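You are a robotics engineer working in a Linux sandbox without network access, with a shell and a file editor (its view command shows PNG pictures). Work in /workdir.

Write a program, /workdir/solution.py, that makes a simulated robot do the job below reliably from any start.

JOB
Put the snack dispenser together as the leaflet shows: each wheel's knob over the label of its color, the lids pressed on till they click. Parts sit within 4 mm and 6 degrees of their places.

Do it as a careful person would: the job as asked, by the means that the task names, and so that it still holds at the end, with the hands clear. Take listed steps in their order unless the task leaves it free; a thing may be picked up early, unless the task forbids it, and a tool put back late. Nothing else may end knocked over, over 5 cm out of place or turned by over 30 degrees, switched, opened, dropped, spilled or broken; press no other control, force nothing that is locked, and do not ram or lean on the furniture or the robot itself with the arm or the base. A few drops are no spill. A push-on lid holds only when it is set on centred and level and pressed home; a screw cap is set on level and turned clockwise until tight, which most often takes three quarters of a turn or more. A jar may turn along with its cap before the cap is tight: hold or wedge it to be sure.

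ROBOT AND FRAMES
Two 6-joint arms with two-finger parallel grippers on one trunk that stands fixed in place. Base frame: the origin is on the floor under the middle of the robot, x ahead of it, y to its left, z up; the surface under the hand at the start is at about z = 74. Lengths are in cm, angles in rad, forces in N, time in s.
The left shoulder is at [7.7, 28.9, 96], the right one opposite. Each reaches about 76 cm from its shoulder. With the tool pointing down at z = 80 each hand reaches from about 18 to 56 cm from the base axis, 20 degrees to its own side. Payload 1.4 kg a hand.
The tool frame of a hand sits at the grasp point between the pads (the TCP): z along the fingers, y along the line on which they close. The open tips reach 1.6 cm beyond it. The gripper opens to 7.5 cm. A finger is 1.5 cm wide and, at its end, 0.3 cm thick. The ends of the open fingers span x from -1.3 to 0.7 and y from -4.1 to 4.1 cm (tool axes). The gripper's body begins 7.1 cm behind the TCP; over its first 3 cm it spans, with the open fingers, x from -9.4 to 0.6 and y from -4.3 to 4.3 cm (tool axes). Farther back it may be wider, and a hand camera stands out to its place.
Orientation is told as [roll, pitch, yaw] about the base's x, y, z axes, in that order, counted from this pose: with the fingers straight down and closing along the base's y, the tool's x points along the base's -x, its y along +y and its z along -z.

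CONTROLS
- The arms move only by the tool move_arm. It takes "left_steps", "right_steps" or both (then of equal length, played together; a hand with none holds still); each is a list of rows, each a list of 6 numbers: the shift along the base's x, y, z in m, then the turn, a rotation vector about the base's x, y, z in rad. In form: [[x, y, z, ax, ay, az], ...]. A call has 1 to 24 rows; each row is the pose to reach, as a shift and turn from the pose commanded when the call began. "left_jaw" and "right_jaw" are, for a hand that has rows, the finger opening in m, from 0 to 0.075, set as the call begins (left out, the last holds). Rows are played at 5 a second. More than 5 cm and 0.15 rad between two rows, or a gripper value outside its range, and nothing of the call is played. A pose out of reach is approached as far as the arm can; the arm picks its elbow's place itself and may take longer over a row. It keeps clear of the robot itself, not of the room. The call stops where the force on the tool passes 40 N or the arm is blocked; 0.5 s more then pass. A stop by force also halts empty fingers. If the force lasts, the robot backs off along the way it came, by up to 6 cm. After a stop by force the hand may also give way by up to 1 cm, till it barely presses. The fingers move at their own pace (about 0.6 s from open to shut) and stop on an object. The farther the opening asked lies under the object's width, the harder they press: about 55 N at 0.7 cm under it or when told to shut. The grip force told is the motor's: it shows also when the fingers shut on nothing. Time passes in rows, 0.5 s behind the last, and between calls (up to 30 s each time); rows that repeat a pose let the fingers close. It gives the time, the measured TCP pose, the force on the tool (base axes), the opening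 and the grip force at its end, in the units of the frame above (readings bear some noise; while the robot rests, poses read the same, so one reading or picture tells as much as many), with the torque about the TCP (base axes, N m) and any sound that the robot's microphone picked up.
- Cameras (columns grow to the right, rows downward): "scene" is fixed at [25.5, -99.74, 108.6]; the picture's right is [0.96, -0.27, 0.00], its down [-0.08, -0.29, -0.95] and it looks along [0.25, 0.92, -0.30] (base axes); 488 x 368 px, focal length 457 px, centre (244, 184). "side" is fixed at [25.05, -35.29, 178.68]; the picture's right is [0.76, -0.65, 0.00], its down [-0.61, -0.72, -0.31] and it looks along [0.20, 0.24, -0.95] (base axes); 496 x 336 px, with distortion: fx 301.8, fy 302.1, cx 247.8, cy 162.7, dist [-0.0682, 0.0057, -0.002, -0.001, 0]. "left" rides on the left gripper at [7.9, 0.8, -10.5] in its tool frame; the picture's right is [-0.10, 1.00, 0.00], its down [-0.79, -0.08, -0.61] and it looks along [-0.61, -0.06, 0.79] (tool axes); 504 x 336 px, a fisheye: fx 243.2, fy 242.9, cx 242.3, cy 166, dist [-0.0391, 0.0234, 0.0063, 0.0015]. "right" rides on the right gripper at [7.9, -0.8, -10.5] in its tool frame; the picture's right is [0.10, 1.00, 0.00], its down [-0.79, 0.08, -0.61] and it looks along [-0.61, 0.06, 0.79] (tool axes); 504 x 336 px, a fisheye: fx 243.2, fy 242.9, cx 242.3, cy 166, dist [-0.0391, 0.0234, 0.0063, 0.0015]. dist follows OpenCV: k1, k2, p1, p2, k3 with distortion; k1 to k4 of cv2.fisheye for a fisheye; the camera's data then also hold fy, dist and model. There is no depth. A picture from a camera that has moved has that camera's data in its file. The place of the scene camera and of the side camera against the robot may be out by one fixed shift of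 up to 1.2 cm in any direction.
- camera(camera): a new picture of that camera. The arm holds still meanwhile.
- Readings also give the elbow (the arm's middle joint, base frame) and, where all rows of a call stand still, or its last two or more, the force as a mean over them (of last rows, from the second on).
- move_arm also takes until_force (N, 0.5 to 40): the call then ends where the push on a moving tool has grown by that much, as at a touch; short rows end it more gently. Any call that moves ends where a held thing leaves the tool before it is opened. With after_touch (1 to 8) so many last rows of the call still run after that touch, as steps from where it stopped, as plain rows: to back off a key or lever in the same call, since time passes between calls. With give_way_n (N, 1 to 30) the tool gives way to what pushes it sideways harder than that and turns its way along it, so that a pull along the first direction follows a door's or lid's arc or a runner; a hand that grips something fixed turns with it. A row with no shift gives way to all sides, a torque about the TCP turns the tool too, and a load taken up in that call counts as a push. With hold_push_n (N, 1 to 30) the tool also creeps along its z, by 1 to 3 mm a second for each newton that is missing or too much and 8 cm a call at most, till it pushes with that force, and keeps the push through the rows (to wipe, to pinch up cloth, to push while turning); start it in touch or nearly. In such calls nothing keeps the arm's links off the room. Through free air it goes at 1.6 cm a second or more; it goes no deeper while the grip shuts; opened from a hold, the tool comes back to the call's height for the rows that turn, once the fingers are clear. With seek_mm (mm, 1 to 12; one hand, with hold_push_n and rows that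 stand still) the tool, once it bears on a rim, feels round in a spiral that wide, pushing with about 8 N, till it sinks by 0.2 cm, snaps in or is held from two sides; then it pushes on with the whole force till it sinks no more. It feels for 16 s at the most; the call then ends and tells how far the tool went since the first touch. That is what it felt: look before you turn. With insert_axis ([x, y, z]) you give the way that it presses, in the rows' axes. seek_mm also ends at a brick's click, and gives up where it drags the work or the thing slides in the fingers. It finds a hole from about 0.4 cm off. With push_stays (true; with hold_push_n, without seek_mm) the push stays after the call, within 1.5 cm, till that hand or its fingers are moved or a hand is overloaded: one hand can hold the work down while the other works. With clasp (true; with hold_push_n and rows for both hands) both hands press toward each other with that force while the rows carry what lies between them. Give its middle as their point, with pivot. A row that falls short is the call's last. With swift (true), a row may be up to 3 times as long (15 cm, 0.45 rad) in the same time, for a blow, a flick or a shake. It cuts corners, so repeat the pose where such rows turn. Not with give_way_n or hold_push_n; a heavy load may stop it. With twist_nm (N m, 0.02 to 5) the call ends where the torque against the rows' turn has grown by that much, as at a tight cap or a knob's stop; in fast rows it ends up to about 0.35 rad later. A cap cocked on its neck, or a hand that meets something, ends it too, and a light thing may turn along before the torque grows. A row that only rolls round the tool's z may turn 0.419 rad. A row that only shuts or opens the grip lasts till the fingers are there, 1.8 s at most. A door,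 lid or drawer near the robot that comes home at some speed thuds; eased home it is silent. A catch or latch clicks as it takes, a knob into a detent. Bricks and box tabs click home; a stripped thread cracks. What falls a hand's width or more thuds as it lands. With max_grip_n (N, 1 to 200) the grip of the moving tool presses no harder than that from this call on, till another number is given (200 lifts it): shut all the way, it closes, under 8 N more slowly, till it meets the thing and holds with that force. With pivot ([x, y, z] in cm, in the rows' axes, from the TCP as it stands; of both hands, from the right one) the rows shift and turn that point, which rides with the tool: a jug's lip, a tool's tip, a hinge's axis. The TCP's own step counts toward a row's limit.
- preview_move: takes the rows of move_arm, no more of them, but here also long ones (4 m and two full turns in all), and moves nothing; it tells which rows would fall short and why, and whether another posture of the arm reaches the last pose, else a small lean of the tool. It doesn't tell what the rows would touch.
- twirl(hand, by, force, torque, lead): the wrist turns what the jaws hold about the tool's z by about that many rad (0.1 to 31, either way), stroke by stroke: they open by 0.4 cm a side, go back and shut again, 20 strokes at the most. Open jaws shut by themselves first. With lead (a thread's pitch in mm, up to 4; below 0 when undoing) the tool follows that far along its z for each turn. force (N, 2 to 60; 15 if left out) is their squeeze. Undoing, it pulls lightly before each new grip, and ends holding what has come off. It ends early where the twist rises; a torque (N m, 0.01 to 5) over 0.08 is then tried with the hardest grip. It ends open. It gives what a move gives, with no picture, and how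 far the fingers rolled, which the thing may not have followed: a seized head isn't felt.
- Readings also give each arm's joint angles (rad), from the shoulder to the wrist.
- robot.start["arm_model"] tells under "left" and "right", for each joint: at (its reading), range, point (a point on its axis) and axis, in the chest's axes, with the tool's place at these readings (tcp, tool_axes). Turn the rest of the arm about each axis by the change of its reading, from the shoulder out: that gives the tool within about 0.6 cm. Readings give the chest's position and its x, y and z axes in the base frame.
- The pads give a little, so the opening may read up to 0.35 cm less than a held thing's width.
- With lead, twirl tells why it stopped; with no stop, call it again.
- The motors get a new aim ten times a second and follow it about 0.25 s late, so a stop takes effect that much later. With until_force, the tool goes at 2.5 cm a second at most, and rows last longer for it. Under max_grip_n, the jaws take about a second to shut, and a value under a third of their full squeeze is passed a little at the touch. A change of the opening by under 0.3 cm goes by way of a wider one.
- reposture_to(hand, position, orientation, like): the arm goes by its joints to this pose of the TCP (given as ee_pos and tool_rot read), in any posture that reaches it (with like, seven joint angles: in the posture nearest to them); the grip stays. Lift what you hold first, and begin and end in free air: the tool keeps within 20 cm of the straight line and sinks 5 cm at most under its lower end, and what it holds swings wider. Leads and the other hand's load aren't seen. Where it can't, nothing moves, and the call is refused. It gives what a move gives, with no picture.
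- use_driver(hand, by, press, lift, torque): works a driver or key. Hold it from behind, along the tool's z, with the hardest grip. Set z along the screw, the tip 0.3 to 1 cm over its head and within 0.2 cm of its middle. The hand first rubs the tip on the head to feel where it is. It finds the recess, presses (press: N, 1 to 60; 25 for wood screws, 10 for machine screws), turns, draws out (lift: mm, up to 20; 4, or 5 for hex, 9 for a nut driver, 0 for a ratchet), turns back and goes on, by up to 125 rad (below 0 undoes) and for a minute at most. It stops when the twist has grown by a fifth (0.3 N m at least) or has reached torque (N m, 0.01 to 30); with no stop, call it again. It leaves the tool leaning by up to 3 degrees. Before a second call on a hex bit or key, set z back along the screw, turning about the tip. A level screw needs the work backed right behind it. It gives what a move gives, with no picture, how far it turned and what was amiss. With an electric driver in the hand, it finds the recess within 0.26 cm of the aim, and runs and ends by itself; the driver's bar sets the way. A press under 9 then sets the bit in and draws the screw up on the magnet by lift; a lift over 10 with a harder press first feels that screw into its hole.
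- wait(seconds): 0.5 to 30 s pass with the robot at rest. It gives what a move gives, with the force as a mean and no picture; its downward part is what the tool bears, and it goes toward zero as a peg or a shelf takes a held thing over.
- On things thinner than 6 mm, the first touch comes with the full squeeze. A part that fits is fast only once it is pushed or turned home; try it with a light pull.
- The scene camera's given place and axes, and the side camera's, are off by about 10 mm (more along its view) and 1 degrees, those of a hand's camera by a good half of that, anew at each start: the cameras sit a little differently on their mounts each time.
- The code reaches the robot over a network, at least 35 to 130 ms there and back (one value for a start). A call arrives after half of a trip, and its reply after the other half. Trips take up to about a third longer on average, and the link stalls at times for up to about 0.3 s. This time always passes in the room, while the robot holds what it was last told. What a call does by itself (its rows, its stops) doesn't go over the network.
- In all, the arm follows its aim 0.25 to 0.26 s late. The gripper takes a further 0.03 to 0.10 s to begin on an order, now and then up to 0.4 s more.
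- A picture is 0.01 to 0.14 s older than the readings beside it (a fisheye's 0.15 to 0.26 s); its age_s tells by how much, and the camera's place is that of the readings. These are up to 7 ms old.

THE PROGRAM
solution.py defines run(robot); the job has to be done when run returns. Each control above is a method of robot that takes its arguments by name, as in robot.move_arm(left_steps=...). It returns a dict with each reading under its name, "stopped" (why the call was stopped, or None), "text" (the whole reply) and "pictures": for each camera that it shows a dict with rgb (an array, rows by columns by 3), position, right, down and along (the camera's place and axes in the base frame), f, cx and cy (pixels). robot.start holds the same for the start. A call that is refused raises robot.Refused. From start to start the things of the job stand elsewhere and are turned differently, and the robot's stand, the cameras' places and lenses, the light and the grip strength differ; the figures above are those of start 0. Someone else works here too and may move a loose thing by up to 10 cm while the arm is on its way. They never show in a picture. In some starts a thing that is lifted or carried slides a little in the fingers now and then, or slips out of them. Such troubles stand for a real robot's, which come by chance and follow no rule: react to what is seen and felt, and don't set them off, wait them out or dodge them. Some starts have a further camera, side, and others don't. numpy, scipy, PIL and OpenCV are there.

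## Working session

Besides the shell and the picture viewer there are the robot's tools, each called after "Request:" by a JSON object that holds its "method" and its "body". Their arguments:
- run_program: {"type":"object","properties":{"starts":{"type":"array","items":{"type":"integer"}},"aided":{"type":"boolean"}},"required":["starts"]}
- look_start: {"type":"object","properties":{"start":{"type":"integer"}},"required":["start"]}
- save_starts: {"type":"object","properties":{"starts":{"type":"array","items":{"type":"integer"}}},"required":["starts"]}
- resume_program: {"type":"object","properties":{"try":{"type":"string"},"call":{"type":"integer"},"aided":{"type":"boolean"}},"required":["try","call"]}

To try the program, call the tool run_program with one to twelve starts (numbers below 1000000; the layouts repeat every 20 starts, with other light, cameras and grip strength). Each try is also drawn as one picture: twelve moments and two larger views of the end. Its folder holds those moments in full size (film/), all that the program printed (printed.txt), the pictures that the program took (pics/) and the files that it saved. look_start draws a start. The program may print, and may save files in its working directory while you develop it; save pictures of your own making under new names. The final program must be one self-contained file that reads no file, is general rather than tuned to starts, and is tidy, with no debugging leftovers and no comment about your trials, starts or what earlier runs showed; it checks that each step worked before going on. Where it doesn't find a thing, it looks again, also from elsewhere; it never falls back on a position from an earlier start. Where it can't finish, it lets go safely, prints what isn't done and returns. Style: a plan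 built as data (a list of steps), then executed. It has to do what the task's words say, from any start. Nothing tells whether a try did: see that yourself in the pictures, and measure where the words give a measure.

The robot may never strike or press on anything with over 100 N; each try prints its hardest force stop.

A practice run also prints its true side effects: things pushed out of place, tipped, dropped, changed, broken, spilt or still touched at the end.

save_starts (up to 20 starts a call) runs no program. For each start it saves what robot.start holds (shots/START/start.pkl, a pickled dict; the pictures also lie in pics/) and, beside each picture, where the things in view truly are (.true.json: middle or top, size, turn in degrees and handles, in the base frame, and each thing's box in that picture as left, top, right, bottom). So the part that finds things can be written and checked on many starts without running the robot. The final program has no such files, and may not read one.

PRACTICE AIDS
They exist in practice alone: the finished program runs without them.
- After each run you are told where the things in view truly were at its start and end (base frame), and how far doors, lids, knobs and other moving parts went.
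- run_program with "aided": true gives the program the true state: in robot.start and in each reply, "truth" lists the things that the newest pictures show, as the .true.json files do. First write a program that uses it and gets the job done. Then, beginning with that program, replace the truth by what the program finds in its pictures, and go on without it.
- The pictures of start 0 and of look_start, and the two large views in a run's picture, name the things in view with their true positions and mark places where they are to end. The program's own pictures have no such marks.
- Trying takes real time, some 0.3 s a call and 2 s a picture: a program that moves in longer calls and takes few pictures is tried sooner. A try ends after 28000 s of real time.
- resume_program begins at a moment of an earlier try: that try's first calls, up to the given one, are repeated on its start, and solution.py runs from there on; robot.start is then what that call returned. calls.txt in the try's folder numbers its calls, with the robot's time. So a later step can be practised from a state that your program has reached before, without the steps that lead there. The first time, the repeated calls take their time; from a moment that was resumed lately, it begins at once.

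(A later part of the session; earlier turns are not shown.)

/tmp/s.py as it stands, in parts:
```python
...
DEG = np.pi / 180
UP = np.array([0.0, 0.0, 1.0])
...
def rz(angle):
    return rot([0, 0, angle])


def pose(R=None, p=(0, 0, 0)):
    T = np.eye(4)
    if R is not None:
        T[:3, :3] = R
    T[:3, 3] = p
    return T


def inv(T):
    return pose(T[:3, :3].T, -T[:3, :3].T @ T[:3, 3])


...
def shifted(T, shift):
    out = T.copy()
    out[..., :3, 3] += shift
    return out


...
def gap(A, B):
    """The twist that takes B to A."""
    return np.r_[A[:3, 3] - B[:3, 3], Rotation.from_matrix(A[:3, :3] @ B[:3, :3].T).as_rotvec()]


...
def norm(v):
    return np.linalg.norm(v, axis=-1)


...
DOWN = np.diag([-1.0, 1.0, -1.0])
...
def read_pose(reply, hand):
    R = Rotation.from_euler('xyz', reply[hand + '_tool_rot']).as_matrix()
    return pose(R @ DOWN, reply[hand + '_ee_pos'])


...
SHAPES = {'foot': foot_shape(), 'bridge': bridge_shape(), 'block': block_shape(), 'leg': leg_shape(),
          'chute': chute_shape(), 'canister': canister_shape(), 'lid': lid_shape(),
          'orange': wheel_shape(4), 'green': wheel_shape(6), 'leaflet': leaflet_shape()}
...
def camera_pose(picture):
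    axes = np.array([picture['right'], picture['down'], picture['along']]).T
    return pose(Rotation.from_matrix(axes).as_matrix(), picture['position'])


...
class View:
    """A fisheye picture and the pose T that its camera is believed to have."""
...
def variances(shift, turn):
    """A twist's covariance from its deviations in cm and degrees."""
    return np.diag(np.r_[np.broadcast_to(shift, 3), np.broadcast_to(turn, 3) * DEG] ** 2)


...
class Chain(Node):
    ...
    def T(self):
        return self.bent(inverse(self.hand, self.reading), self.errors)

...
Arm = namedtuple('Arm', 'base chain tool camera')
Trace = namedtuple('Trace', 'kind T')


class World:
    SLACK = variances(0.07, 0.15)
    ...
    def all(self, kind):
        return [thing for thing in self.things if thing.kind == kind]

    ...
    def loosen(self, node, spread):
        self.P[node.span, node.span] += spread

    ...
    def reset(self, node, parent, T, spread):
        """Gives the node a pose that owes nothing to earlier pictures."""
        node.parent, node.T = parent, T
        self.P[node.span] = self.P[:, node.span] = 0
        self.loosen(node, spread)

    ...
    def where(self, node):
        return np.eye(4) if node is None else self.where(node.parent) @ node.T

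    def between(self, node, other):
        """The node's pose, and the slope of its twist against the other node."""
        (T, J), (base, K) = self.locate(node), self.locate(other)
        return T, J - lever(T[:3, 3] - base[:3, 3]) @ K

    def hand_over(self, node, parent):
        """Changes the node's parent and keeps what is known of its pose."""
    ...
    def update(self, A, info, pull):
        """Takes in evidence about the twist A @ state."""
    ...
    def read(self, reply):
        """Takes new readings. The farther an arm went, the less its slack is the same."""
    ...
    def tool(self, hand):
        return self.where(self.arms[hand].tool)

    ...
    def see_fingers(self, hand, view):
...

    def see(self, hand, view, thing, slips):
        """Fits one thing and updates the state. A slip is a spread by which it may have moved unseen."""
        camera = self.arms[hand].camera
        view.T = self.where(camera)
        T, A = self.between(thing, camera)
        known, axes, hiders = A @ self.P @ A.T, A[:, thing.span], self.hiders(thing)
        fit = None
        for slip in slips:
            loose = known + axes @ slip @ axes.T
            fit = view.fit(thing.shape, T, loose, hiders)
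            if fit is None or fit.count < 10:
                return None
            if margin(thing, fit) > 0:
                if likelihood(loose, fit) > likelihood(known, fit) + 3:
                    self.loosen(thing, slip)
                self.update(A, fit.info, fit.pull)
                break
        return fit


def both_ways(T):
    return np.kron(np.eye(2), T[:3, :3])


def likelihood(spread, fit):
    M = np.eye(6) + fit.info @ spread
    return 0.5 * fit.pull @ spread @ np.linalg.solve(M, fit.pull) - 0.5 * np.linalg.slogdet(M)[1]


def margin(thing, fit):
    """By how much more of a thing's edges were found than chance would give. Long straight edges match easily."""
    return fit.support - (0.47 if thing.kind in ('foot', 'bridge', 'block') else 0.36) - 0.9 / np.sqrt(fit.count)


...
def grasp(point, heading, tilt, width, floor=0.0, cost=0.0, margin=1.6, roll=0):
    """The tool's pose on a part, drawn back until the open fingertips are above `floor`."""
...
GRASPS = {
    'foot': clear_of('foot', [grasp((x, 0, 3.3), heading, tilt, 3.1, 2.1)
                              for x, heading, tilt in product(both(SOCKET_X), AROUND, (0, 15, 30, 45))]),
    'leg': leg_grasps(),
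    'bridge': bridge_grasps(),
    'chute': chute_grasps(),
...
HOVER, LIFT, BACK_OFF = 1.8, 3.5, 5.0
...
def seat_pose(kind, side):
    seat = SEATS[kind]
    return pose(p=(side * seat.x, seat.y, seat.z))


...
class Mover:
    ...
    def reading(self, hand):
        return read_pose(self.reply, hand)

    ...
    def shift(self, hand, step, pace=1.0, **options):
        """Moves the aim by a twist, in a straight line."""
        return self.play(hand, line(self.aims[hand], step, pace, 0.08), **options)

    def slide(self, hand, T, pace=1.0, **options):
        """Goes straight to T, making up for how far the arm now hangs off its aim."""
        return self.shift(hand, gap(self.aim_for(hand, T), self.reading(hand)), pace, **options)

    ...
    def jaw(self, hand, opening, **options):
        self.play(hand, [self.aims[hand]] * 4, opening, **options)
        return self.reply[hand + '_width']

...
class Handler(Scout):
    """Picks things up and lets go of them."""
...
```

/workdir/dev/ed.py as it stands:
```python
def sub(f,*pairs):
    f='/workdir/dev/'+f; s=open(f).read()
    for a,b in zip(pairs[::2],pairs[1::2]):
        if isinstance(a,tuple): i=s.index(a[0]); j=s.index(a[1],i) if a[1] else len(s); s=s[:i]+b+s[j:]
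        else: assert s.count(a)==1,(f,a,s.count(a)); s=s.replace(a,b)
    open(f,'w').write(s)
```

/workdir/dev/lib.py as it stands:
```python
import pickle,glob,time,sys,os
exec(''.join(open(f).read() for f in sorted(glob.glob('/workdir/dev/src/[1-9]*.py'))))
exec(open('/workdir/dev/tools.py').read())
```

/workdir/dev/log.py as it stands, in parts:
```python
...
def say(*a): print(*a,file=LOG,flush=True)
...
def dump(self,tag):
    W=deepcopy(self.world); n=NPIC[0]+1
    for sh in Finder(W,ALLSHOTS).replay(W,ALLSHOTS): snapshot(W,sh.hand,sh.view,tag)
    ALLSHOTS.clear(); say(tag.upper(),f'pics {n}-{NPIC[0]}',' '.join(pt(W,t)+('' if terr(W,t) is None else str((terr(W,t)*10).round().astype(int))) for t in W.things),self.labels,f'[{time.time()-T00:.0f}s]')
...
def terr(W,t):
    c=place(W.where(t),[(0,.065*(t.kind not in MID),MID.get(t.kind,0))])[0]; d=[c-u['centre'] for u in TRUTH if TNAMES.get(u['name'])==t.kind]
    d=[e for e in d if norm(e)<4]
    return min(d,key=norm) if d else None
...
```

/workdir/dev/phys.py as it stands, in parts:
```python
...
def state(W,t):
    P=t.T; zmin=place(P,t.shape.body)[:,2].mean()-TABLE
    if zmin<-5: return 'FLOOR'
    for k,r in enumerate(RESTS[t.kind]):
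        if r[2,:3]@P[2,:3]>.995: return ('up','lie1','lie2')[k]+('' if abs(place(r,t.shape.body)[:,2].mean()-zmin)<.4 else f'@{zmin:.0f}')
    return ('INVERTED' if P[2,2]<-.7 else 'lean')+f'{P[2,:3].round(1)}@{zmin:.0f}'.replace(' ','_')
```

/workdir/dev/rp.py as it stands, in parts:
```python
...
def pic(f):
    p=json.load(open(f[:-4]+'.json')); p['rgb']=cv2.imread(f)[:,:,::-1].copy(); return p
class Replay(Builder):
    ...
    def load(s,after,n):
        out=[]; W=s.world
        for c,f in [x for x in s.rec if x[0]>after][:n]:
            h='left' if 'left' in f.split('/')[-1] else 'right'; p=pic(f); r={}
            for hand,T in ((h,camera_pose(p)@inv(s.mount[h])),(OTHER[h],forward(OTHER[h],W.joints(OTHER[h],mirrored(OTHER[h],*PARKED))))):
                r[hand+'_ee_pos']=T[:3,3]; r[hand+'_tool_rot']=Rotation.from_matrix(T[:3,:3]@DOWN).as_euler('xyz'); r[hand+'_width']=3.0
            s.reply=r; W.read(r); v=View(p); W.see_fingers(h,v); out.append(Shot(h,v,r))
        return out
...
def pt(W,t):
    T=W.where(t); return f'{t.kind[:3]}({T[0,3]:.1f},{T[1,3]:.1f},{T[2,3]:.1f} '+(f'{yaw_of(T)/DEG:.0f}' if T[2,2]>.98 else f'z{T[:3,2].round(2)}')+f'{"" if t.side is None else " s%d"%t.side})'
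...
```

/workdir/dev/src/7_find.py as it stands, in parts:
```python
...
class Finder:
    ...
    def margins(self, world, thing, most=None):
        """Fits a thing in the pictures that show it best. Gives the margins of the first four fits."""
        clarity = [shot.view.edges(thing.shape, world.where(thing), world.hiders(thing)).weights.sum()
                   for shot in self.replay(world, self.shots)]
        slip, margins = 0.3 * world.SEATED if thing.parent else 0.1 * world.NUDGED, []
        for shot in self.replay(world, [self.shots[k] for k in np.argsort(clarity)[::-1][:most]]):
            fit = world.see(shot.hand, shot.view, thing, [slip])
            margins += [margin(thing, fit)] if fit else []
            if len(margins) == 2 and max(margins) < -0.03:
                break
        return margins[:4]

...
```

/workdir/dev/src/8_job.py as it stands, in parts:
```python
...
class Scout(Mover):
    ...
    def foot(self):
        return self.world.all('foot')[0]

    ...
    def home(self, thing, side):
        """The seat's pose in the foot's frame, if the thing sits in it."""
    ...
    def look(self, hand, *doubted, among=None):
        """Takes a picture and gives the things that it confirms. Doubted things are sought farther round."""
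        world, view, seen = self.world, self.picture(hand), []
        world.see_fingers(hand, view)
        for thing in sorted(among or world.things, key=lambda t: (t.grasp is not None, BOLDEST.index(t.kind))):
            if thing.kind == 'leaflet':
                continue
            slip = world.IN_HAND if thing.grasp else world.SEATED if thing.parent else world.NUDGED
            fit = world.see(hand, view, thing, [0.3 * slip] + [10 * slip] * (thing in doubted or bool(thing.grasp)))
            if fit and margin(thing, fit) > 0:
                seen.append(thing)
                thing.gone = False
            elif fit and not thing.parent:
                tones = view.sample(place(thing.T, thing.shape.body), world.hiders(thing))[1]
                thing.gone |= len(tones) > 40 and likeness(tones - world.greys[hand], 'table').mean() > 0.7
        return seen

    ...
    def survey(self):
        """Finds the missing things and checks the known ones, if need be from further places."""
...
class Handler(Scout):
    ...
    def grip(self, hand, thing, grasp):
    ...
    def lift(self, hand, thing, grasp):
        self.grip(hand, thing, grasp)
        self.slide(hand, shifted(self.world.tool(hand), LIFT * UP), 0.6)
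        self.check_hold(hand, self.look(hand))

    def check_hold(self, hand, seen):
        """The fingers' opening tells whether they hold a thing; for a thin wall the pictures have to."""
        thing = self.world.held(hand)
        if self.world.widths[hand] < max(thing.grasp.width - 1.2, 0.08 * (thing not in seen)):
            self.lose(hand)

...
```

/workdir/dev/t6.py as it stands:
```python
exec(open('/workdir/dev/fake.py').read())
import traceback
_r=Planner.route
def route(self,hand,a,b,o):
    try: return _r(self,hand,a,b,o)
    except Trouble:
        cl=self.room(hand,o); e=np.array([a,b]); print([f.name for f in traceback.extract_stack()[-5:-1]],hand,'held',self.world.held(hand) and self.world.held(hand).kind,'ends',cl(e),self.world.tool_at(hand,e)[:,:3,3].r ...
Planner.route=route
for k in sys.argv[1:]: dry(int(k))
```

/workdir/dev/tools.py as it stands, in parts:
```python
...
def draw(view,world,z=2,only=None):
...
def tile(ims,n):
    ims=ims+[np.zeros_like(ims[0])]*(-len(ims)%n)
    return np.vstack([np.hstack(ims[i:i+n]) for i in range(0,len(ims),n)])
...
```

```bash
cd /workdir/dev; cat > y1.py <<'E'
exec(open('/workdir/dev/rp.py').read())
SEEN=[]; _see=World.see
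def see(self,hand,view,t,slips):
    T0=t.T.copy(); f=_see(self,hand,view,t,slips); d=dg(gap(t.T,T0))
    if f: SEEN.append(f'{t.kind[:3]}{f.support*100:.0f}/{f.count:.0f}'+('' if margin(t,f)>0 else '!')+(str(d.round(0)) if norm(d)>2.5 else ''))
    return f
World.see=see
class R2(Replay):
    def goto(s,i,w):
        c,f=s.rec[i]; h='left' if 'left' in f.split('/')[-1] else 'right'; p=pic(f); T=camera_pose(p)@inv(s.mount[h])
        r=dict(s.reply); r[h+'_ee_pos']=T[:3,3]; r[h+'_tool_rot']=Rotation.from_matrix(T[:3,:3]@DOWN).as_euler('xyz'); r[h+'_width']=w
        s.reply=r; s.world.read(r); s.p=p; return h
    def picture(s,h): s.view=View(s.p); return s.view
    def L(s,i,w,*d,**k):
        h=s.goto(i,w); SEEN.clear(); out=s.look(h,*d,**k); W=s.world; s.view.T=W.where(W.arms[h].camera); s.ims[i]=draw(s.view,W,1)
        held=W.held('right')
        print(i,h[0],' '.join(SEEN),'|',pt(W,s.foot),'tool',W.tool('right')[:3,3].round(1),'read',read_pose(s.reply,'right')[:3,3].round(1),pt(W,held) if held else ''); return out
    def hold(s,t,h):
        W=s.world; W.hand_over(t,W.arms[h].tool); W.loosen(t,variances((0.12,0.2,0.12),2.5)); t.grasp=GRASPS['leg'][0]
def prep():
    s=R2('033_start229'); s.ims={}; W=s.world
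    if os.path.exists('/tmp/y1.pkl'): s.world,s.labels,s.reply=pickle.load(open('/tmp/y1.pkl','rb'))
    else:
        s.queue=[(0,12)]; s.survey(); pickle.dump((W,s.labels,{k:v for k,v in s.reply.items()}),open('/tmp/y1.pkl','wb'))
    W=s.world; s.planner.world=W
    for t in W.things: t.shape=SHAPES[t.kind]
    print([pt(W,t) for t in W.things])
    off=s.foot.T[:3,3]-[52,8.5,74]
    W.reset(s.foot,None,pose(rz(-40*DEG),off+[42.2,4,74]),4*W.NUDGED); W.reset(W.all('bridge')[0],None,pose(rz(-99*DEG),off+[35.9,50.1,74]),4*W.NUDGED)
    s.L(25,4.7,s.foot); s.goto(0,3.)
    a,b=sorted(W.all('leg'),key=lambda t:t.T[0,3])
    for i in(26,27,28): s.L(i,4.,a)
    s.hold(a,'right'); s.L(29,1.84)
    for i in(30,31,32,33): s.L(i,3. if i%2 else 1.84,s.foot)
    s.L(34,1.84,among=[a]); a.grasp=None; a.side=1; a.home=seat_pose('leg',1); W.reset(a,s.foot,a.home.copy(),W.SEATED)
    s.L(35,4.,a); s.L(36,3.,a); s.goto(0,3.)
    for i in(37,38,39): s.L(i,4.,b)
    s.hold(b,'right'); return s,b
if sys.argv[0].endswith('y1.py'):
    s,b=prep(); print(b.T.round(2)); s.L(40,1.84); print(b.T.round(2))
    for i in(41,42,43,44): s.L(i,1.84 if i%2 else 3.,s.foot)
    cv2.imwrite('/workdir/v/a.png',tile([s.ims[i] for i in(39,40,41,42,43,44)],3))
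E
OMP_NUM_THREADS=1 python3 y1.py
```

```text
['foo(51.4,8.0,74.0 -90)', 'lea(85.7,16.8,74.0 -91)', 'blo(55.1,-14.2,74.0 -63)', 'bri(35.9,2.2,74.0 70)', 'chu(51.2,28.2,74.0 27)', 'chu(45.7,49.5,74.0 -175)', 'ora(50.0,39.5,75.6 171)', 'gre(40.1,38.4,75.9 -177)', 'can(65.4,30.7,74.0 -92)', 'can(66.4,13.4,74.0 -51)', 'lid(39.3,-33.0,74.0 -66)', 'lid(38.1,-20.5,74.0 -68)', 'leg(56.6,-17.3,74.4 -63)', 'leg(53.4,-11.1,74.4 -63)']
25 l foo67/309 bri85/52 blo76/36 lid58/69 chu63/12 chu67/84 gre62/48 ora59/35 leg70/15 | foo(41.5,3.5,74.0 -40) tool [ 29.8 -30.6  97.2] read [ 30.2 -30.   97.3] 
26 r foo79/131 blo84/135 can51/137 can63/166 chu67/87 leg66/58 leg73/61 | foo(41.5,3.5,74.0 -40) tool [ 51.8 -11.5  86. ] read [ 52.3 -11.4  85.9] 
27 r foo77/152 blo84/134 can48/136 can60/130 chu68/81 leg68/55 leg68/64 | foo(41.5,3.5,74.0 -40) tool [ 52.6 -11.2  83.2] read [ 53.  -11.1  83.1] 
28 r foo75/149 blo84/135 can49/145 can56/113 chu65/65 leg68/46 leg73/64 | foo(41.6,3.5,74.0 -40) tool [ 53.7 -10.8  81.3] read [ 54.2 -10.9  81.1] 
29 r foo76/124 blo84/143 can51/140 can61/195 chu67/70 leg71/62 leg71/63[-3.  2. -0.  1. -1.  1.] | foo(41.6,3.5,74.0 -40) tool [ 53.5 -11.   84.3] read [ 54.1 -11.1  84.3] leg(53.5,-11.1,77.7 -66)
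30 r foo80/169 bri60/69 blo82/61 can37/72! can49/11! chu40/96! chu59/61 gre60/24 leg71/60 leg74/61 | foo(41.6,3.5,74.0 -40) tool [50.2 -3.6 86.4] read [50.6 -3.5 86.4] leg(50.0,-3.7,79.7 -42)
31 l foo66/166 blo80/19 lid47/43! lid50/60 can57/24 can54/285[-3. -1.  0. -0.  0. -0.] leg75/32[ 0.  0. -1.  2. -0.  4.] | foo(41.6,3.5,74.0 -40) tool [50.2 -3.5 86.4] read [50.6 -3.5 86.4] leg(49.9,-3.7,79.7 -46)
32 r foo80/220 bri65/64 blo81/60 can33/18! can49/33! chu67/46 chu68/37 gre59/22 leg76/42 leg70/60 | foo(41.6,3.5,74.0 -40) tool [49.9 -3.3 85.2] read [50.3 -3.3 85.2] leg(49.7,-3.5,78.5 -42)
33 l foo67/166 blo80/19 lid49/41! lid51/61 can58/24 can53/288 leg70/32 | foo(41.6,3.5,74.0 -40) tool [49.9 -3.3 85.2] read [50.3 -3.3 85.2] leg(49.6,-3.5,78.6 -44)
34 r leg70/41 | foo(41.6,3.5,74.0 -40) tool [50.1 -3.2 82.2] read [50.5 -3.3 82.2] leg(49.8,-3.5,75.5 -44)
35 r foo78/266 bri66/61 blo79/71 can54/163 chu65/43 chu64/32 gre62/23 leg71/61 leg68/62 | foo(41.6,3.5,73.9 -40) tool [48.9 -4.2 86.1] read [49.4 -4.3 86.1] 
36 l foo64/156 blo77/18 lid48/41! lid48/61 can57/24 can55/289 leg79/10 leg62/46 | foo(41.6,3.5,73.9 -40) tool [48.9 -4.2 86.1] read [49.4 -4.3 86.1] 
37 r foo67/115 blo84/132 can46/121 can60/177 chu66/43 leg72/61 leg63/61 | foo(41.6,3.5,73.9 -40) tool [ 54.7 -17.6  86.1] read [ 55.2 -17.7  85.9] 
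38 r foo65/121 blo84/137 can46/116 can61/175 chu69/18 leg72/64 leg65/62 | foo(41.6,3.5,73.9 -40) tool [ 55.8 -17.5  83.3] read [ 56.4 -17.6  83.2] 
39 r foo63/118 blo83/140 can45/121 can60/174 chu60/12! leg74/64 leg70/61 | foo(41.6,3.5,73.9 -40) tool [ 56.8 -17.3  81.3] read [ 57.4 -17.4  81.2] 
[[-0.22 -0.84 -0.5   3.58]
 [-0.97  0.26  0.    0.01]
 [ 0.12  0.48 -0.87  5.93]
 [ 0.    0.    0.    1.  ]]
40 r foo63/107 blo85/137 can49/119 can60/177 chu70/26 leg71/63 leg50/64[-2. -0. -5.  2. -3.  3.] | foo(41.6,3.5,73.9 -40) tool [ 56.8 -17.2  84.3] read [ 57.5 -17.3  84.3] leg(56.5,-17.3,77.8 -64)
[[-0.18 -0.87 -0.45  3.41]
 [-0.98  0.19  0.01 -0.01]
 [ 0.08  0.44 -0.89  5.45]
 [ 0.    0.    0.    1.  ]]
41 r foo76/183[-3.  1.  0.  0.  0.  0.] bri78/63 can61/17 can55/187 gre58/33 leg72/34 leg59/64[4. 0. 3. 1. 3. 3.] | foo(41.4,3.5,73.9 -40) tool [35.4 10.1 86.4] read [35.8 10.3 86.4] leg(35.3,9.3,79.6 -30)
42 l foo63/202 blo57/24! lid72/10 lid64/34 can76/119 can61/178 chu85/75 leg67/25 leg65/22 | foo(41.5,3.5,73.9 -40) tool [35.4 10.1 86.4] read [35.8 10.3 86.4] leg(35.3,9.2,79.6 -29)
43 r foo74/174 bri79/58 can49/47! can56/185 gre61/13 leg78/14 leg61/64[ 3. -1.  1. -2.  4. -4.] | foo(41.4,3.5,73.9 -40) tool [35.3 10.3 85.6] read [35.6 10.6 85.5] leg(35.3,9.4,78.5 -21)
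44 l foo64/201 blo50/25! lid70/10 lid63/34 can78/119 can59/178 chu85/75 leg66/25 leg55/26 | foo(41.4,3.5,73.9 -40) tool [35.3 10.3 85.6] read [35.6 10.6 85.5] leg(35.3,9.4,78.6 -20)
```

```bash
cd /workdir/dev; cp -r src /tmp/src_bak8; python3 - <<'E'
from ed import sub
sub('src/4_world.py',
('''    def see(self, hand, view, thing, slips):''','''

def both_ways(T):'''),
'''    def slips(self, thing, doubted):
        """Spreads by which a thing may have moved unseen: a little and, if it is doubted or held, a lot."""
        if thing.grasp:
            sunk = both_ways(self.where(thing.parent))[2] * 1.3
            return [0.3 * self.IN_HAND, 10 * self.IN_HAND + np.outer(sunk, sunk)]
        slip = self.SEATED if thing.parent else self.NUDGED
        return [0.3 * slip] + [10 * slip] * doubted

    def see(self, hand, view, thing, slips):
        """Fits one thing and updates the state. A wider slip counts only if the one before fails or fits much worse."""
        camera = self.arms[hand].camera
        view.T = self.where(camera)
        T, A = self.between(thing, camera)
        known, axes, hiders = A @ self.P @ A.T, A[:, thing.span], self.hiders(thing)
        fit = taken = None
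        for slip in slips:
            other = view.fit(thing.shape, T, known + axes @ slip @ axes.T, hiders)
            if other is None or other.count < 10:
                break
            if not fit or margin(thing, fit) <= 0 or other.support > fit.support + 0.9 / np.sqrt(other.count):
                fit, taken = other, slip
            if margin(thing, fit) > 0.2 * bool(thing.grasp):
                break
        if fit and margin(thing, fit) > 0:
            if likelihood(known + axes @ taken @ axes.T, fit) > likelihood(known, fit) + 3:
                self.loosen(thing, taken)
            self.update(A, fit.info, fit.pull)
        return fit
''')
sub('src/8_job.py',
'''            slip = world.IN_HAND if thing.grasp else world.SEATED if thing.parent else world.NUDGED
            fit = world.see(hand, view, thing, [0.3 * slip] + [10 * slip] * (thing in doubted or bool(thing.grasp)))
''','''            fit = world.see(hand, view, thing, world.slips(thing, thing in doubted))
''',
'''        self.grip(hand, thing, grasp)
        self.slide(hand, shifted(self.world.tool(hand), LIFT * UP), 0.6)
        self.check_hold(hand, self.look(hand))
''','''        """Grips a thing and raises it, farther if it slides in the fingers."""
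        self.grip(hand, thing, grasp)
        height = self.world.where(thing)[2, 3] + LIFT
        for _ in range(2):
            lacking = height - self.world.where(thing)[2, 3]
            if lacking > 1:
                self.slide(hand, shifted(self.world.tool(hand), lacking * UP), 0.6)
                self.check_hold(hand, self.look(hand))
''')
E
cat src/[1-9]*.py > /tmp/s.py; python3 lint.py /tmp/s.py; OMP_NUM_THREADS=1 python3 y1.py | cut -c1-260 | tail -32; cat drop.py
```

```text
2405 lines; long: []
['foo(51.4,8.0,74.0 -90)', 'lea(85.7,16.8,74.0 -91)', 'blo(55.1,-14.2,74.0 -63)', 'bri(35.9,2.2,74.0 70)', 'chu(51.2,28.2,74.0 27)', 'chu(45.7,49.5,74.0 -175)', 'ora(50.0,39.5,75.6 171)', 'gre(40.1,38.4,75.9 -177)', 'can(65.4,30.7,74.0 -92)', 'can(66.4,13.4,74
25 l foo67/309 bri85/52 blo76/36 lid58/69 chu63/12 chu67/84 gre62/48 ora59/35 leg70/15 | foo(41.5,3.5,74.0 -40) tool [ 29.8 -30.6  97.2] read [ 30.2 -30.   97.3] 
26 r foo79/131 blo84/135 can51/137 can63/166 chu67/87 leg66/58 leg73/61 | foo(41.5,3.5,74.0 -40) tool [ 51.8 -11.5  86. ] read [ 52.3 -11.4  85.9] 
27 r foo77/152 blo84/134 can48/136 can60/130 chu68/81 leg68/55 leg68/64 | foo(41.5,3.5,74.0 -40) tool [ 52.6 -11.2  83.2] read [ 53.  -11.1  83.1] 
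28 r foo75/149 blo84/135 can49/145 can56/113 chu65/65 leg68/46 leg73/64 | foo(41.6,3.5,74.0 -40) tool [ 53.7 -10.8  81.3] read [ 54.2 -10.9  81.1] 
29 r foo76/124 blo84/143 can51/140 can61/195 chu67/70 leg71/62 leg71/63[-3.  2. -0.  1. -1.  1.] | foo(41.6,3.5,74.0 -40) tool [ 53.5 -11.   84.3] read [ 54.1 -11.1  84.3] leg(53.5,-11.1,77.7 -66)
30 r foo80/169 bri60/69 blo82/61 can37/72! can49/11! chu40/96! chu59/61 gre60/24 leg71/60 leg74/61 | foo(41.6,3.5,74.0 -40) tool [50.2 -3.6 86.4] read [50.6 -3.5 86.4] leg(50.0,-3.7,79.7 -42)
31 l foo66/166 blo80/19 lid47/43! lid50/60 can57/24 can54/285[-3. -1.  0. -0.  0. -0.] leg75/32[ 0.  0. -1.  2. -0.  4.] | foo(41.6,3.5,74.0 -40) tool [50.2 -3.5 86.4] read [50.6 -3.5 86.4] leg(49.9,-3.7,79.7 -46)
32 r foo80/220 bri65/64 blo81/60 can33/18! can49/33! chu67/46 chu68/37 gre59/22 leg76/42 leg70/60 | foo(41.6,3.5,74.0 -40) tool [49.9 -3.3 85.2] read [50.3 -3.3 85.2] leg(49.7,-3.5,78.5 -42)
33 l foo67/166 blo80/19 lid49/41! lid51/61 can58/24 can53/288 leg70/32 | foo(41.6,3.5,74.0 -40) tool [49.9 -3.3 85.2] read [50.3 -3.3 85.2] leg(49.6,-3.5,78.6 -44)
34 r leg70/41 | foo(41.6,3.5,74.0 -40) tool [50.1 -3.2 82.2] read [50.5 -3.3 82.2] leg(49.8,-3.5,75.5 -44)
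35 r foo78/266 bri66/61 blo79/71 can54/163 chu65/43 chu64/32 gre62/23 leg71/61 leg68/62 | foo(41.6,3.5,73.9 -40) tool [48.9 -4.2 86.1] read [49.4 -4.3 86.1] 
36 l foo64/156 blo77/18 lid48/41! lid48/61 can57/24 can55/289 leg79/10 leg62/46 | foo(41.6,3.5,73.9 -40) tool [48.9 -4.2 86.1] read [49.4 -4.3 86.1] 
37 r foo67/115 blo84/132 can46/121 can60/177 chu66/43 leg72/61 leg63/61 | foo(41.6,3.5,73.9 -40) tool [ 54.7 -17.6  86.1] read [ 55.2 -17.7  85.9] 
38 r foo65/121 blo84/137 can46/116 can61/175 chu69/18 leg72/64 leg65/62 | foo(41.6,3.5,73.9 -40) tool [ 55.8 -17.5  83.3] read [ 56.4 -17.6  83.2] 
39 r foo63/118 blo83/140 can45/121 can60/174 chu60/12! leg74/64 leg70/61 | foo(41.6,3.5,73.9 -40) tool [ 56.8 -17.3  81.3] read [ 57.4 -17.4  81.2] 
[[-0.22 -0.84 -0.5   3.58]
 [-0.97  0.26  0.    0.01]
 [ 0.12  0.48 -0.87  5.93]
 [ 0.    0.    0.    1.  ]]
40 r foo63/107 blo85/137 can49/119 can60/177 chu70/26 leg71/63 leg50/64[-2. -0. -5.  2. -3.  3.] | foo(41.6,3.5,73.9 -40) tool [ 56.8 -17.2  84.3] read [ 57.5 -17.3  84.3] leg(56.5,-17.3,77.8 -64)
[[-0.18 -0.87 -0.45  3.41]
 [-0.98  0.19  0.01 -0.01]
 [ 0.08  0.44 -0.89  5.45]
 [ 0.    0.    0.    1.  ]]
41 r foo76/183[-3.  1.  0.  0.  0.  0.] bri78/63 can61/17 can55/187 gre58/33 leg72/34 leg71/76[12. -0. 19. -1.  2. -1.] | foo(41.4,3.5,73.9 -40) tool [35.4 10.1 86.4] read [35.8 10.3 86.4] leg(35.4,9.2,77.8 -26)
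42 l foo64/198 blo57/24! lid72/10 lid64/34 can76/119 can61/178 chu85/75 leg66/25 leg69/29 | foo(41.5,3.5,73.9 -40) tool [35.4 10.1 86.4] read [35.8 10.3 86.4] leg(35.4,9.2,77.7 -26)
43 r foo74/174 bri79/58 can49/47! can56/185 chu60/15 gre62/13 leg78/14 leg68/76 | foo(41.4,3.5,73.9 -40) tool [35.3 10.3 85.6] read [35.6 10.6 85.5] leg(35.5,9.5,76.8 -24)
44 l foo65/198 blo50/25! lid70/10 lid64/34 can78/119 can59/178 chu85/75 leg66/25 leg59/30 | foo(41.4,3.5,73.9 -40) tool [35.3 10.3 85.6] read [35.6 10.6 85.5] leg(35.6,9.5,76.8 -25)
DROPS=[]; DRNG=[]; NDROP=3
_travel=Mover.travel
def travel(self,hand,T,jaw=None):
    t=self.world.held(hand)
    if not DRNG:
        DRNG.append(np.random.default_rng(int(self.robot.start['pictures']['left']['rgb'].sum())%100003)); r=DRNG[0]
        for k in r.permutation(KINDS)[:NDROP]:
            k=str(k); k=k if k!='wheel' else str(r.choice(['orange','green'])); DROPS.append([k,int(r.integers(2)) if PARTS[k]==2 else 0])
        say('WILL DROP',DROPS)
    for d in DROPS:
        if t and d[0]==t.kind:
            d[1]-=1
            if d[1]==-1:
                q=self.planner.route(hand,inverse(hand,self.reading(hand)),self.joints_for(hand,T),self.world.widths[hand]); k=int(len(q)*DRNG[0].uniform(.2,.8))
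                self.play(hand,forward(hand,q[:k+1])); say('DROPPING',t.kind,self.world.where(t)[:3,3],f'#{NCALL[0]}')
                self.play(hand,forward(hand,q[k:k+3]),min(7.5,t.grasp.width+1.5)); self.lose(hand)
    return _travel(self,hand,T,jaw)
Mover.travel=travel
KINDS=['wheel','canister','lid']; TRIES_PER_STEP=5; NotFound.tries=5
```

View /workdir/v/a.png

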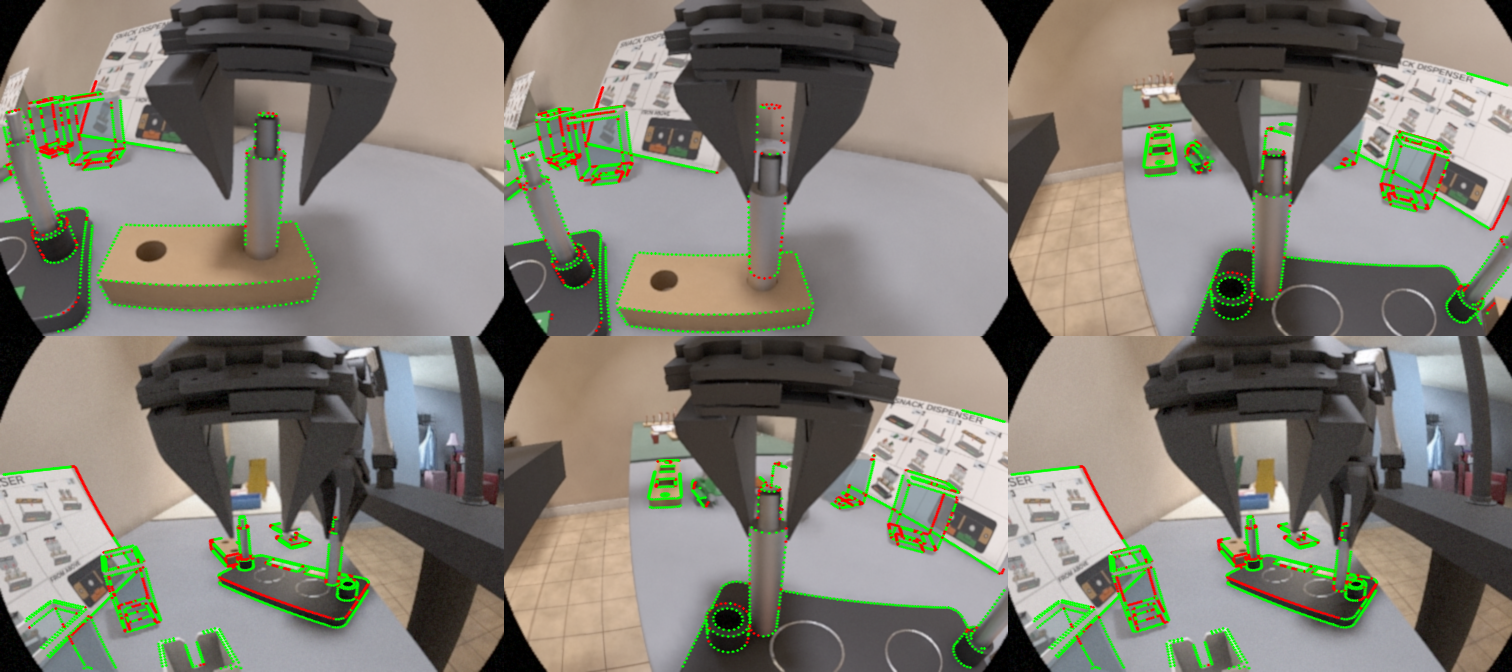

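```bash
cd /workdir/dev; cat > y2.py <<'E'
exec(open('/workdir/dev/y1.py').read())
import builtins; P_=print; print=lambda *a,**k:None
s,b=prep(); print=P_; W=s.world; h=s.goto(40,1.84); v=s.picture(h); W.see_fingers(h,v)
cam=W.arms[h].camera; v.T=W.where(cam); T,A=W.between(b,cam); known,axes,hid=A@W.P@A.T,A[:,b.span],W.hiders(b)
for sl in W.slips(b,False):
    f=v.fit(b.shape,T,known+axes@sl@axes.T,hid); print(f.support,f.count,dg(f.step))
sl=W.slips(b,False)[0]
for d in np.arange(0,3.3,.4):
    f=v.fit(b.shape,shifted(T,-d*UP),known+axes@sl@axes.T,hid); print(round(d,1),round(f.support,2),round(f.count),dg(f.step))
E
OMP_NUM_THREADS=1 python3 y2.py
```

```text
0.41259072959437015 58.35343855169083 [-0.67 -0.2   4.21 -0.62  1.09 -1.34]
0.4960324460824873 40.37306063484501 [-5.01 -1.3  18.12 -0.43  2.95  0.22]
0.0 0.41 58 [-0.67 -0.2   4.21 -0.62  1.09 -1.34]
0.4 0.54 78 [-2.27 -0.19 -4.18  1.73 -3.61 -0.32]
0.8 0.53 66 [-1.34  0.15 -0.64  1.71 -3.38  0.12]
1.2 0.65 69 [-0.78  0.37 -3.37  1.88 -3.92 -0.11]
1.6 0.7 66 [-2.29 -0.03 -1.82  0.99 -0.88 -0.63]
2.0 0.7 65 [-2.38 -0.09  1.76  0.81 -0.37 -0.54]
2.4 0.7 61 [-2.38 -0.06  5.24  0.65  0.21 -0.42]
2.8 0.62 56 [-1.76  0.88  4.19  0.29  4.52  0.48]
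3.2 0.57 54 [ 0.03  1.33  7.25 -0.31  4.18 -0.21]
```

```bash
cd /workdir/dev; python3 - <<'E'
from ed import sub
sub('src/4_world.py',
('''    def slips(self, thing, doubted):''','''

def both_ways(T):'''),
'''    def slips(self, thing, doubted):
        """How a thing may have moved unseen: a little and, if it is doubted or held, a lot."""
        spread = self.IN_HAND if thing.grasp else self.SEATED if thing.parent else self.NUDGED
        slides = [Slip(0.3 * spread, sunk) for sunk in (0.8, 1.6, 2.4) if thing.grasp]
        return [Slip(0.3 * spread, 0)] + [Slip(10 * spread, 0)] * (doubted or bool(slides)) + slides

    def see(self, hand, view, thing, slips):
        """Fits one thing and updates the state. The first slip holds unless it fails or another fits much better."""
        camera = self.arms[hand].camera
        view.T = self.where(camera)
        T, A = self.between(thing, camera)
        known, axes, hiders = A @ self.P @ A.T, A[:, thing.span], self.hiders(thing)

        def attempt(slip):
            fit = view.fit(thing.shape, shifted(T, -slip.sunk * UP), known + axes @ slip.spread @ axes.T, hiders)
            return Match(margin(thing, fit), fit, slip) if fit and fit.count >= 10 else Match(-np.inf, None, slip)

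        best = attempt(slips[0])
        if best.fit and best.margin <= 0.2 * bool(thing.grasp):
            needed = best.margin + 0.9 / np.sqrt(best.fit.count) if best.margin > 0 else 0
            better = [other for other in map(attempt, slips[1:]) if other.margin > needed]
            best = max(better, key=attrgetter('margin'), default=best)
        fit, (spread, sunk) = best.fit, best.slip
        if best.margin > 0:
            if sunk:
                thing.T = inv(self.where(thing.parent)) @ shifted(T, -sunk * UP)
            if sunk or likelihood(known + axes @ spread @ axes.T, fit) > likelihood(known, fit) + 3:
                self.loosen(thing, spread)
            self.update(A, fit.info, fit.pull)
        return fit
''',
'''Trace = namedtuple('Trace', 'kind T')
''','''Trace = namedtuple('Trace', 'kind T')
Slip = namedtuple('Slip', 'spread sunk')
Match = namedtuple('Match', 'margin fit slip')
''')
sub('src/7_find.py',
'''        slip, margins = 0.3 * world.SEATED if thing.parent else 0.1 * world.NUDGED, []
''','''        slip, margins = Slip(0.3 * world.SEATED if thing.parent else 0.1 * world.NUDGED, 0), []
''')
E
cat src/[1-9]*.py > /tmp/s.py; python3 lint.py /tmp/s.py; grep -n "Match\b\|def match" src/*.py | head; OMP_NUM_THREADS=1 python3 y1.py | cut -c1-260 | tail -11
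cat > slide.py <<'E'
SLIDES={'leg':(1.2,2.6),'chute':(.8,1.8),'canister':(.8,2.2),'lid':(.3,.7),'bridge':(.3,.6)}; SRNG=[]
_grip2=Handler.grip
def grip2(self,hand,thing,grasp):
    _grip2(self,hand,thing,grasp)
    if not SRNG: SRNG.append(np.random.default_rng(int(self.robot.start['pictures']['left']['rgb'].sum())%100003))
    if thing.kind in SLIDES and grasp.width>1.5 and self.world.where(thing)[2,2]>.9 and SRNG[0].random()<.6:
        d=SRNG[0].uniform(*SLIDES[thing.kind]); z=self.reading(hand)[2,3]
        self.jaw(hand,grasp.width+.6); self.shift(hand,np.r_[0,0,d,0,0,0],.6); w=self.jaw(hand,0)
        say(f'SLID {thing.kind} by {self.reading(hand)[2,3]-z:.1f} w{w}'); SLID[:]=[self.reading(hand)[2,3]-z]
SLID=[]; Handler.grip=grip2
def lift2(self,hand,thing,grasp):
    SLID.clear(); self.grip(hand,thing,grasp); height=self.world.where(thing)[2,3]+LIFT-sum(SLID)
    for k in range(2):
        lacking=height-self.world.where(thing)[2,3]
        if lacking>1 or k==0:
            say('  LIFT',round(lacking,1)); self.slide(hand,shifted(self.world.tool(hand),lacking*UP),0.6); self.check_hold(hand,self.look(hand))
    e=terr(self.world,thing); say('  LIFTED',thing.kind,'est-true',None if e is None else (e*10).round())
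Handler.lift=lift2
E
cat >> log.py <<'E'
_see2=World.see
def see2(self,hand,view,t,slips):
    if t.grasp and len(slips)>2:
        cam=self.arms[hand].camera; view.T=self.where(cam); T,A=self.between(t,cam); known,axes,hid=A@self.P@A.T,A[:,t.span],self.hiders(t)
        fs=[view.fit(t.shape,shifted(T,-s.sunk*UP),known+axes@s.spread@axes.T,hid) for s in slips]
        if fs[0]: say('    ALT',t.kind,'own' if self.held(hand) is t else 'far',f'n{fs[0].count:.0f}',' '.join('%.2f'%margin(t,f) if f and f.count>=10 else '-9' for f in fs),'z'+'/'.join('%.1f'%(f.step[2]-s.sunk) if f else '-' for f,s in zip(fs,slips)))
    return _see2(self,hand,view,t,slips)
World.see=see2
E
./mk.sh slide.py; cd ..; OMP_NUM_THREADS=1 python3 dev/t6.py 3 17 | cut -c1-200
```

```text
2409 lines; long: []
src/3_vision.py:47:def match(offsets, strengths, expected, sigma):
src/4_world.py:64:Match = namedtuple('Match', 'margin fit slip')
src/4_world.py:231:            return Match(margin(thing, fit), fit, slip) if fit and fit.count >= 10 else Match(-np.inf, None, slip)
 [ 0.12  0.48 -0.87  5.93]
 [ 0.    0.    0.    1.  ]]
40 r foo63/107 blo85/137 can49/119 can60/177 chu70/26 leg71/63 leg70/61[11.  1. 15. -0.  0.  1.] | foo(41.6,3.5,73.9 -40) tool [ 56.8 -17.2  84.3] read [ 57.5 -17.3  84.3] leg(56.4,-17.3,75.5 -61)
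[[-0.21 -0.84 -0.5   4.69]
 [-0.97  0.25 -0.01  0.07]
 [ 0.13  0.48 -0.87  7.46]
 [ 0.    0.    0.    1.  ]]
41 r foo76/182[-3.  1.  0.  0.  0.  0.] bri78/63 can61/17 can55/187 chu66/28 gre59/33 leg72/34 leg73/77[-0. -1. -0. -1. -1. -2.] | foo(41.5,3.5,73.9 -40) tool [35.4 10.1 86.4] read [35.8 10.3 86.4] leg(35.4,9.2,77.7 -21)
42 l foo65/197 blo57/24! lid72/10 lid64/34 can76/119 can61/178 chu85/75 leg67/25 leg69/28 | foo(41.5,3.5,73.9 -40) tool [35.4 10.1 86.4] read [35.8 10.3 86.4] leg(35.4,9.2,77.7 -21)
43 r foo74/173 bri79/58 can49/47! can56/185 chu61/15 gre62/13 leg78/14 leg70/78 | foo(41.4,3.5,73.9 -40) tool [35.3 10.3 85.6] read [35.6 10.6 85.5] leg(35.5,9.5,76.8 -16)
44 l foo65/198 blo51/25! lid70/10 lid64/34 can78/119 can59/178 chu85/75 leg66/25 leg60/31 | foo(41.4,3.5,73.9 -40) tool [35.3 10.3 85.6] read [35.6 10.6 85.5] leg(35.5,9.5,76.8 -16)
3 ok 17s sim547 e19 fooR30>(51,1,-108) fooL30>(44,1,-78) legR30 legR20 briL30 chuL40 chuL10 oraL15>T oraL37 greL39 canL50 canL40 lidR40 lidR40
17 ok 18s sim500 e23 legR30 legR20 briR10 chuL50 chuL70 oraR39 greR30>T greL44 canL60 canL55p lidR40 lidR40
```

```bash
cd /workdir/dev; ls; wc -l ../solution.py src/*.py; cat slide.py; cat mk.sh
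```

```text
P.pkl
all.sh
am.py
am2.py
ba.py
base0.py
c1.py
cams.pkl
crop.py
d1.py
drop.py
ed.py
endsheet.py
endsheet2.py
ex1.py
ex2.py
ex3.py
ex4.py
fake.py
fing.py
lg.sh
lib.py
lint.py
log.py
meas.py
mk.sh
par.sh
phys.py
pick.py
r1.py
r2.py
r3.py
res.py
rp.py
seq.py
sh.py
slide.py
src
t1.py
t10.py
t11.py
t2.py
t3.py
t4.py
t5.py
t6.py
t7.py
t8.py
t9.py
tools.py
tr.sh
vis0.py
x1.py
x2.py
x3.py
x4.py
x5.py
y1.py
y2.py
  2568 ../solution.py
   174 src/1_geom.py
   289 src/2_shapes.py
   196 src/3_vision.py
   259 src/4_world.py
   424 src/5_plan.py
   125 src/6_move.py
   234 src/7_find.py
   657 src/8_job.py
    50 src/9_main.py
  4976 total
SLIDES={'leg':(1.2,2.6),'chute':(.8,1.8),'canister':(.8,2.2),'lid':(.3,.7),'bridge':(.3,.6)}; SRNG=[]
_grip2=Handler.grip
def grip2(self,hand,thing,grasp):
    _grip2(self,hand,thing,grasp)
    if not SRNG: SRNG.append(np.random.default_rng(int(self.robot.start['pictures']['left']['rgb'].sum())%100003))
    if thing.kind in SLIDES and grasp.width>1.5 and self.world.where(thing)[2,2]>.9 and SRNG[0].random()<.6:
        d=SRNG[0].uniform(*SLIDES[thing.kind]); z=self.reading(hand)[2,3]
        self.jaw(hand,grasp.width+.6); self.shift(hand,np.r_[0,0,d,0,0,0],.6); w=self.jaw(hand,0)
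        say(f'SLID {thing.kind} by {self.reading(hand)[2,3]-z:.1f} w{w}'); SLID[:]=[self.reading(hand)[2,3]-z]
SLID=[]; Handler.grip=grip2
def lift2(self,hand,thing,grasp):
    SLID.clear(); self.grip(hand,thing,grasp); height=self.world.where(thing)[2,3]+LIFT-sum(SLID)
    for k in range(2):
        lacking=height-self.world.where(thing)[2,3]
        if lacking>1 or k==0:
            say('  LIFT',round(lacking,1)); self.slide(hand,shifted(self.world.tool(hand),lacking*UP),0.6); self.check_hold(hand,self.look(hand))
    e=terr(self.world,thing); say('  LIFTED',thing.kind,'est-true',None if e is None else (e*10).round())
Handler.lift=lift2
#!/bin/bash
cd /workdir/dev; cat src/[1-9]*.py tools.py log.py "$@" > ../solution.py
```

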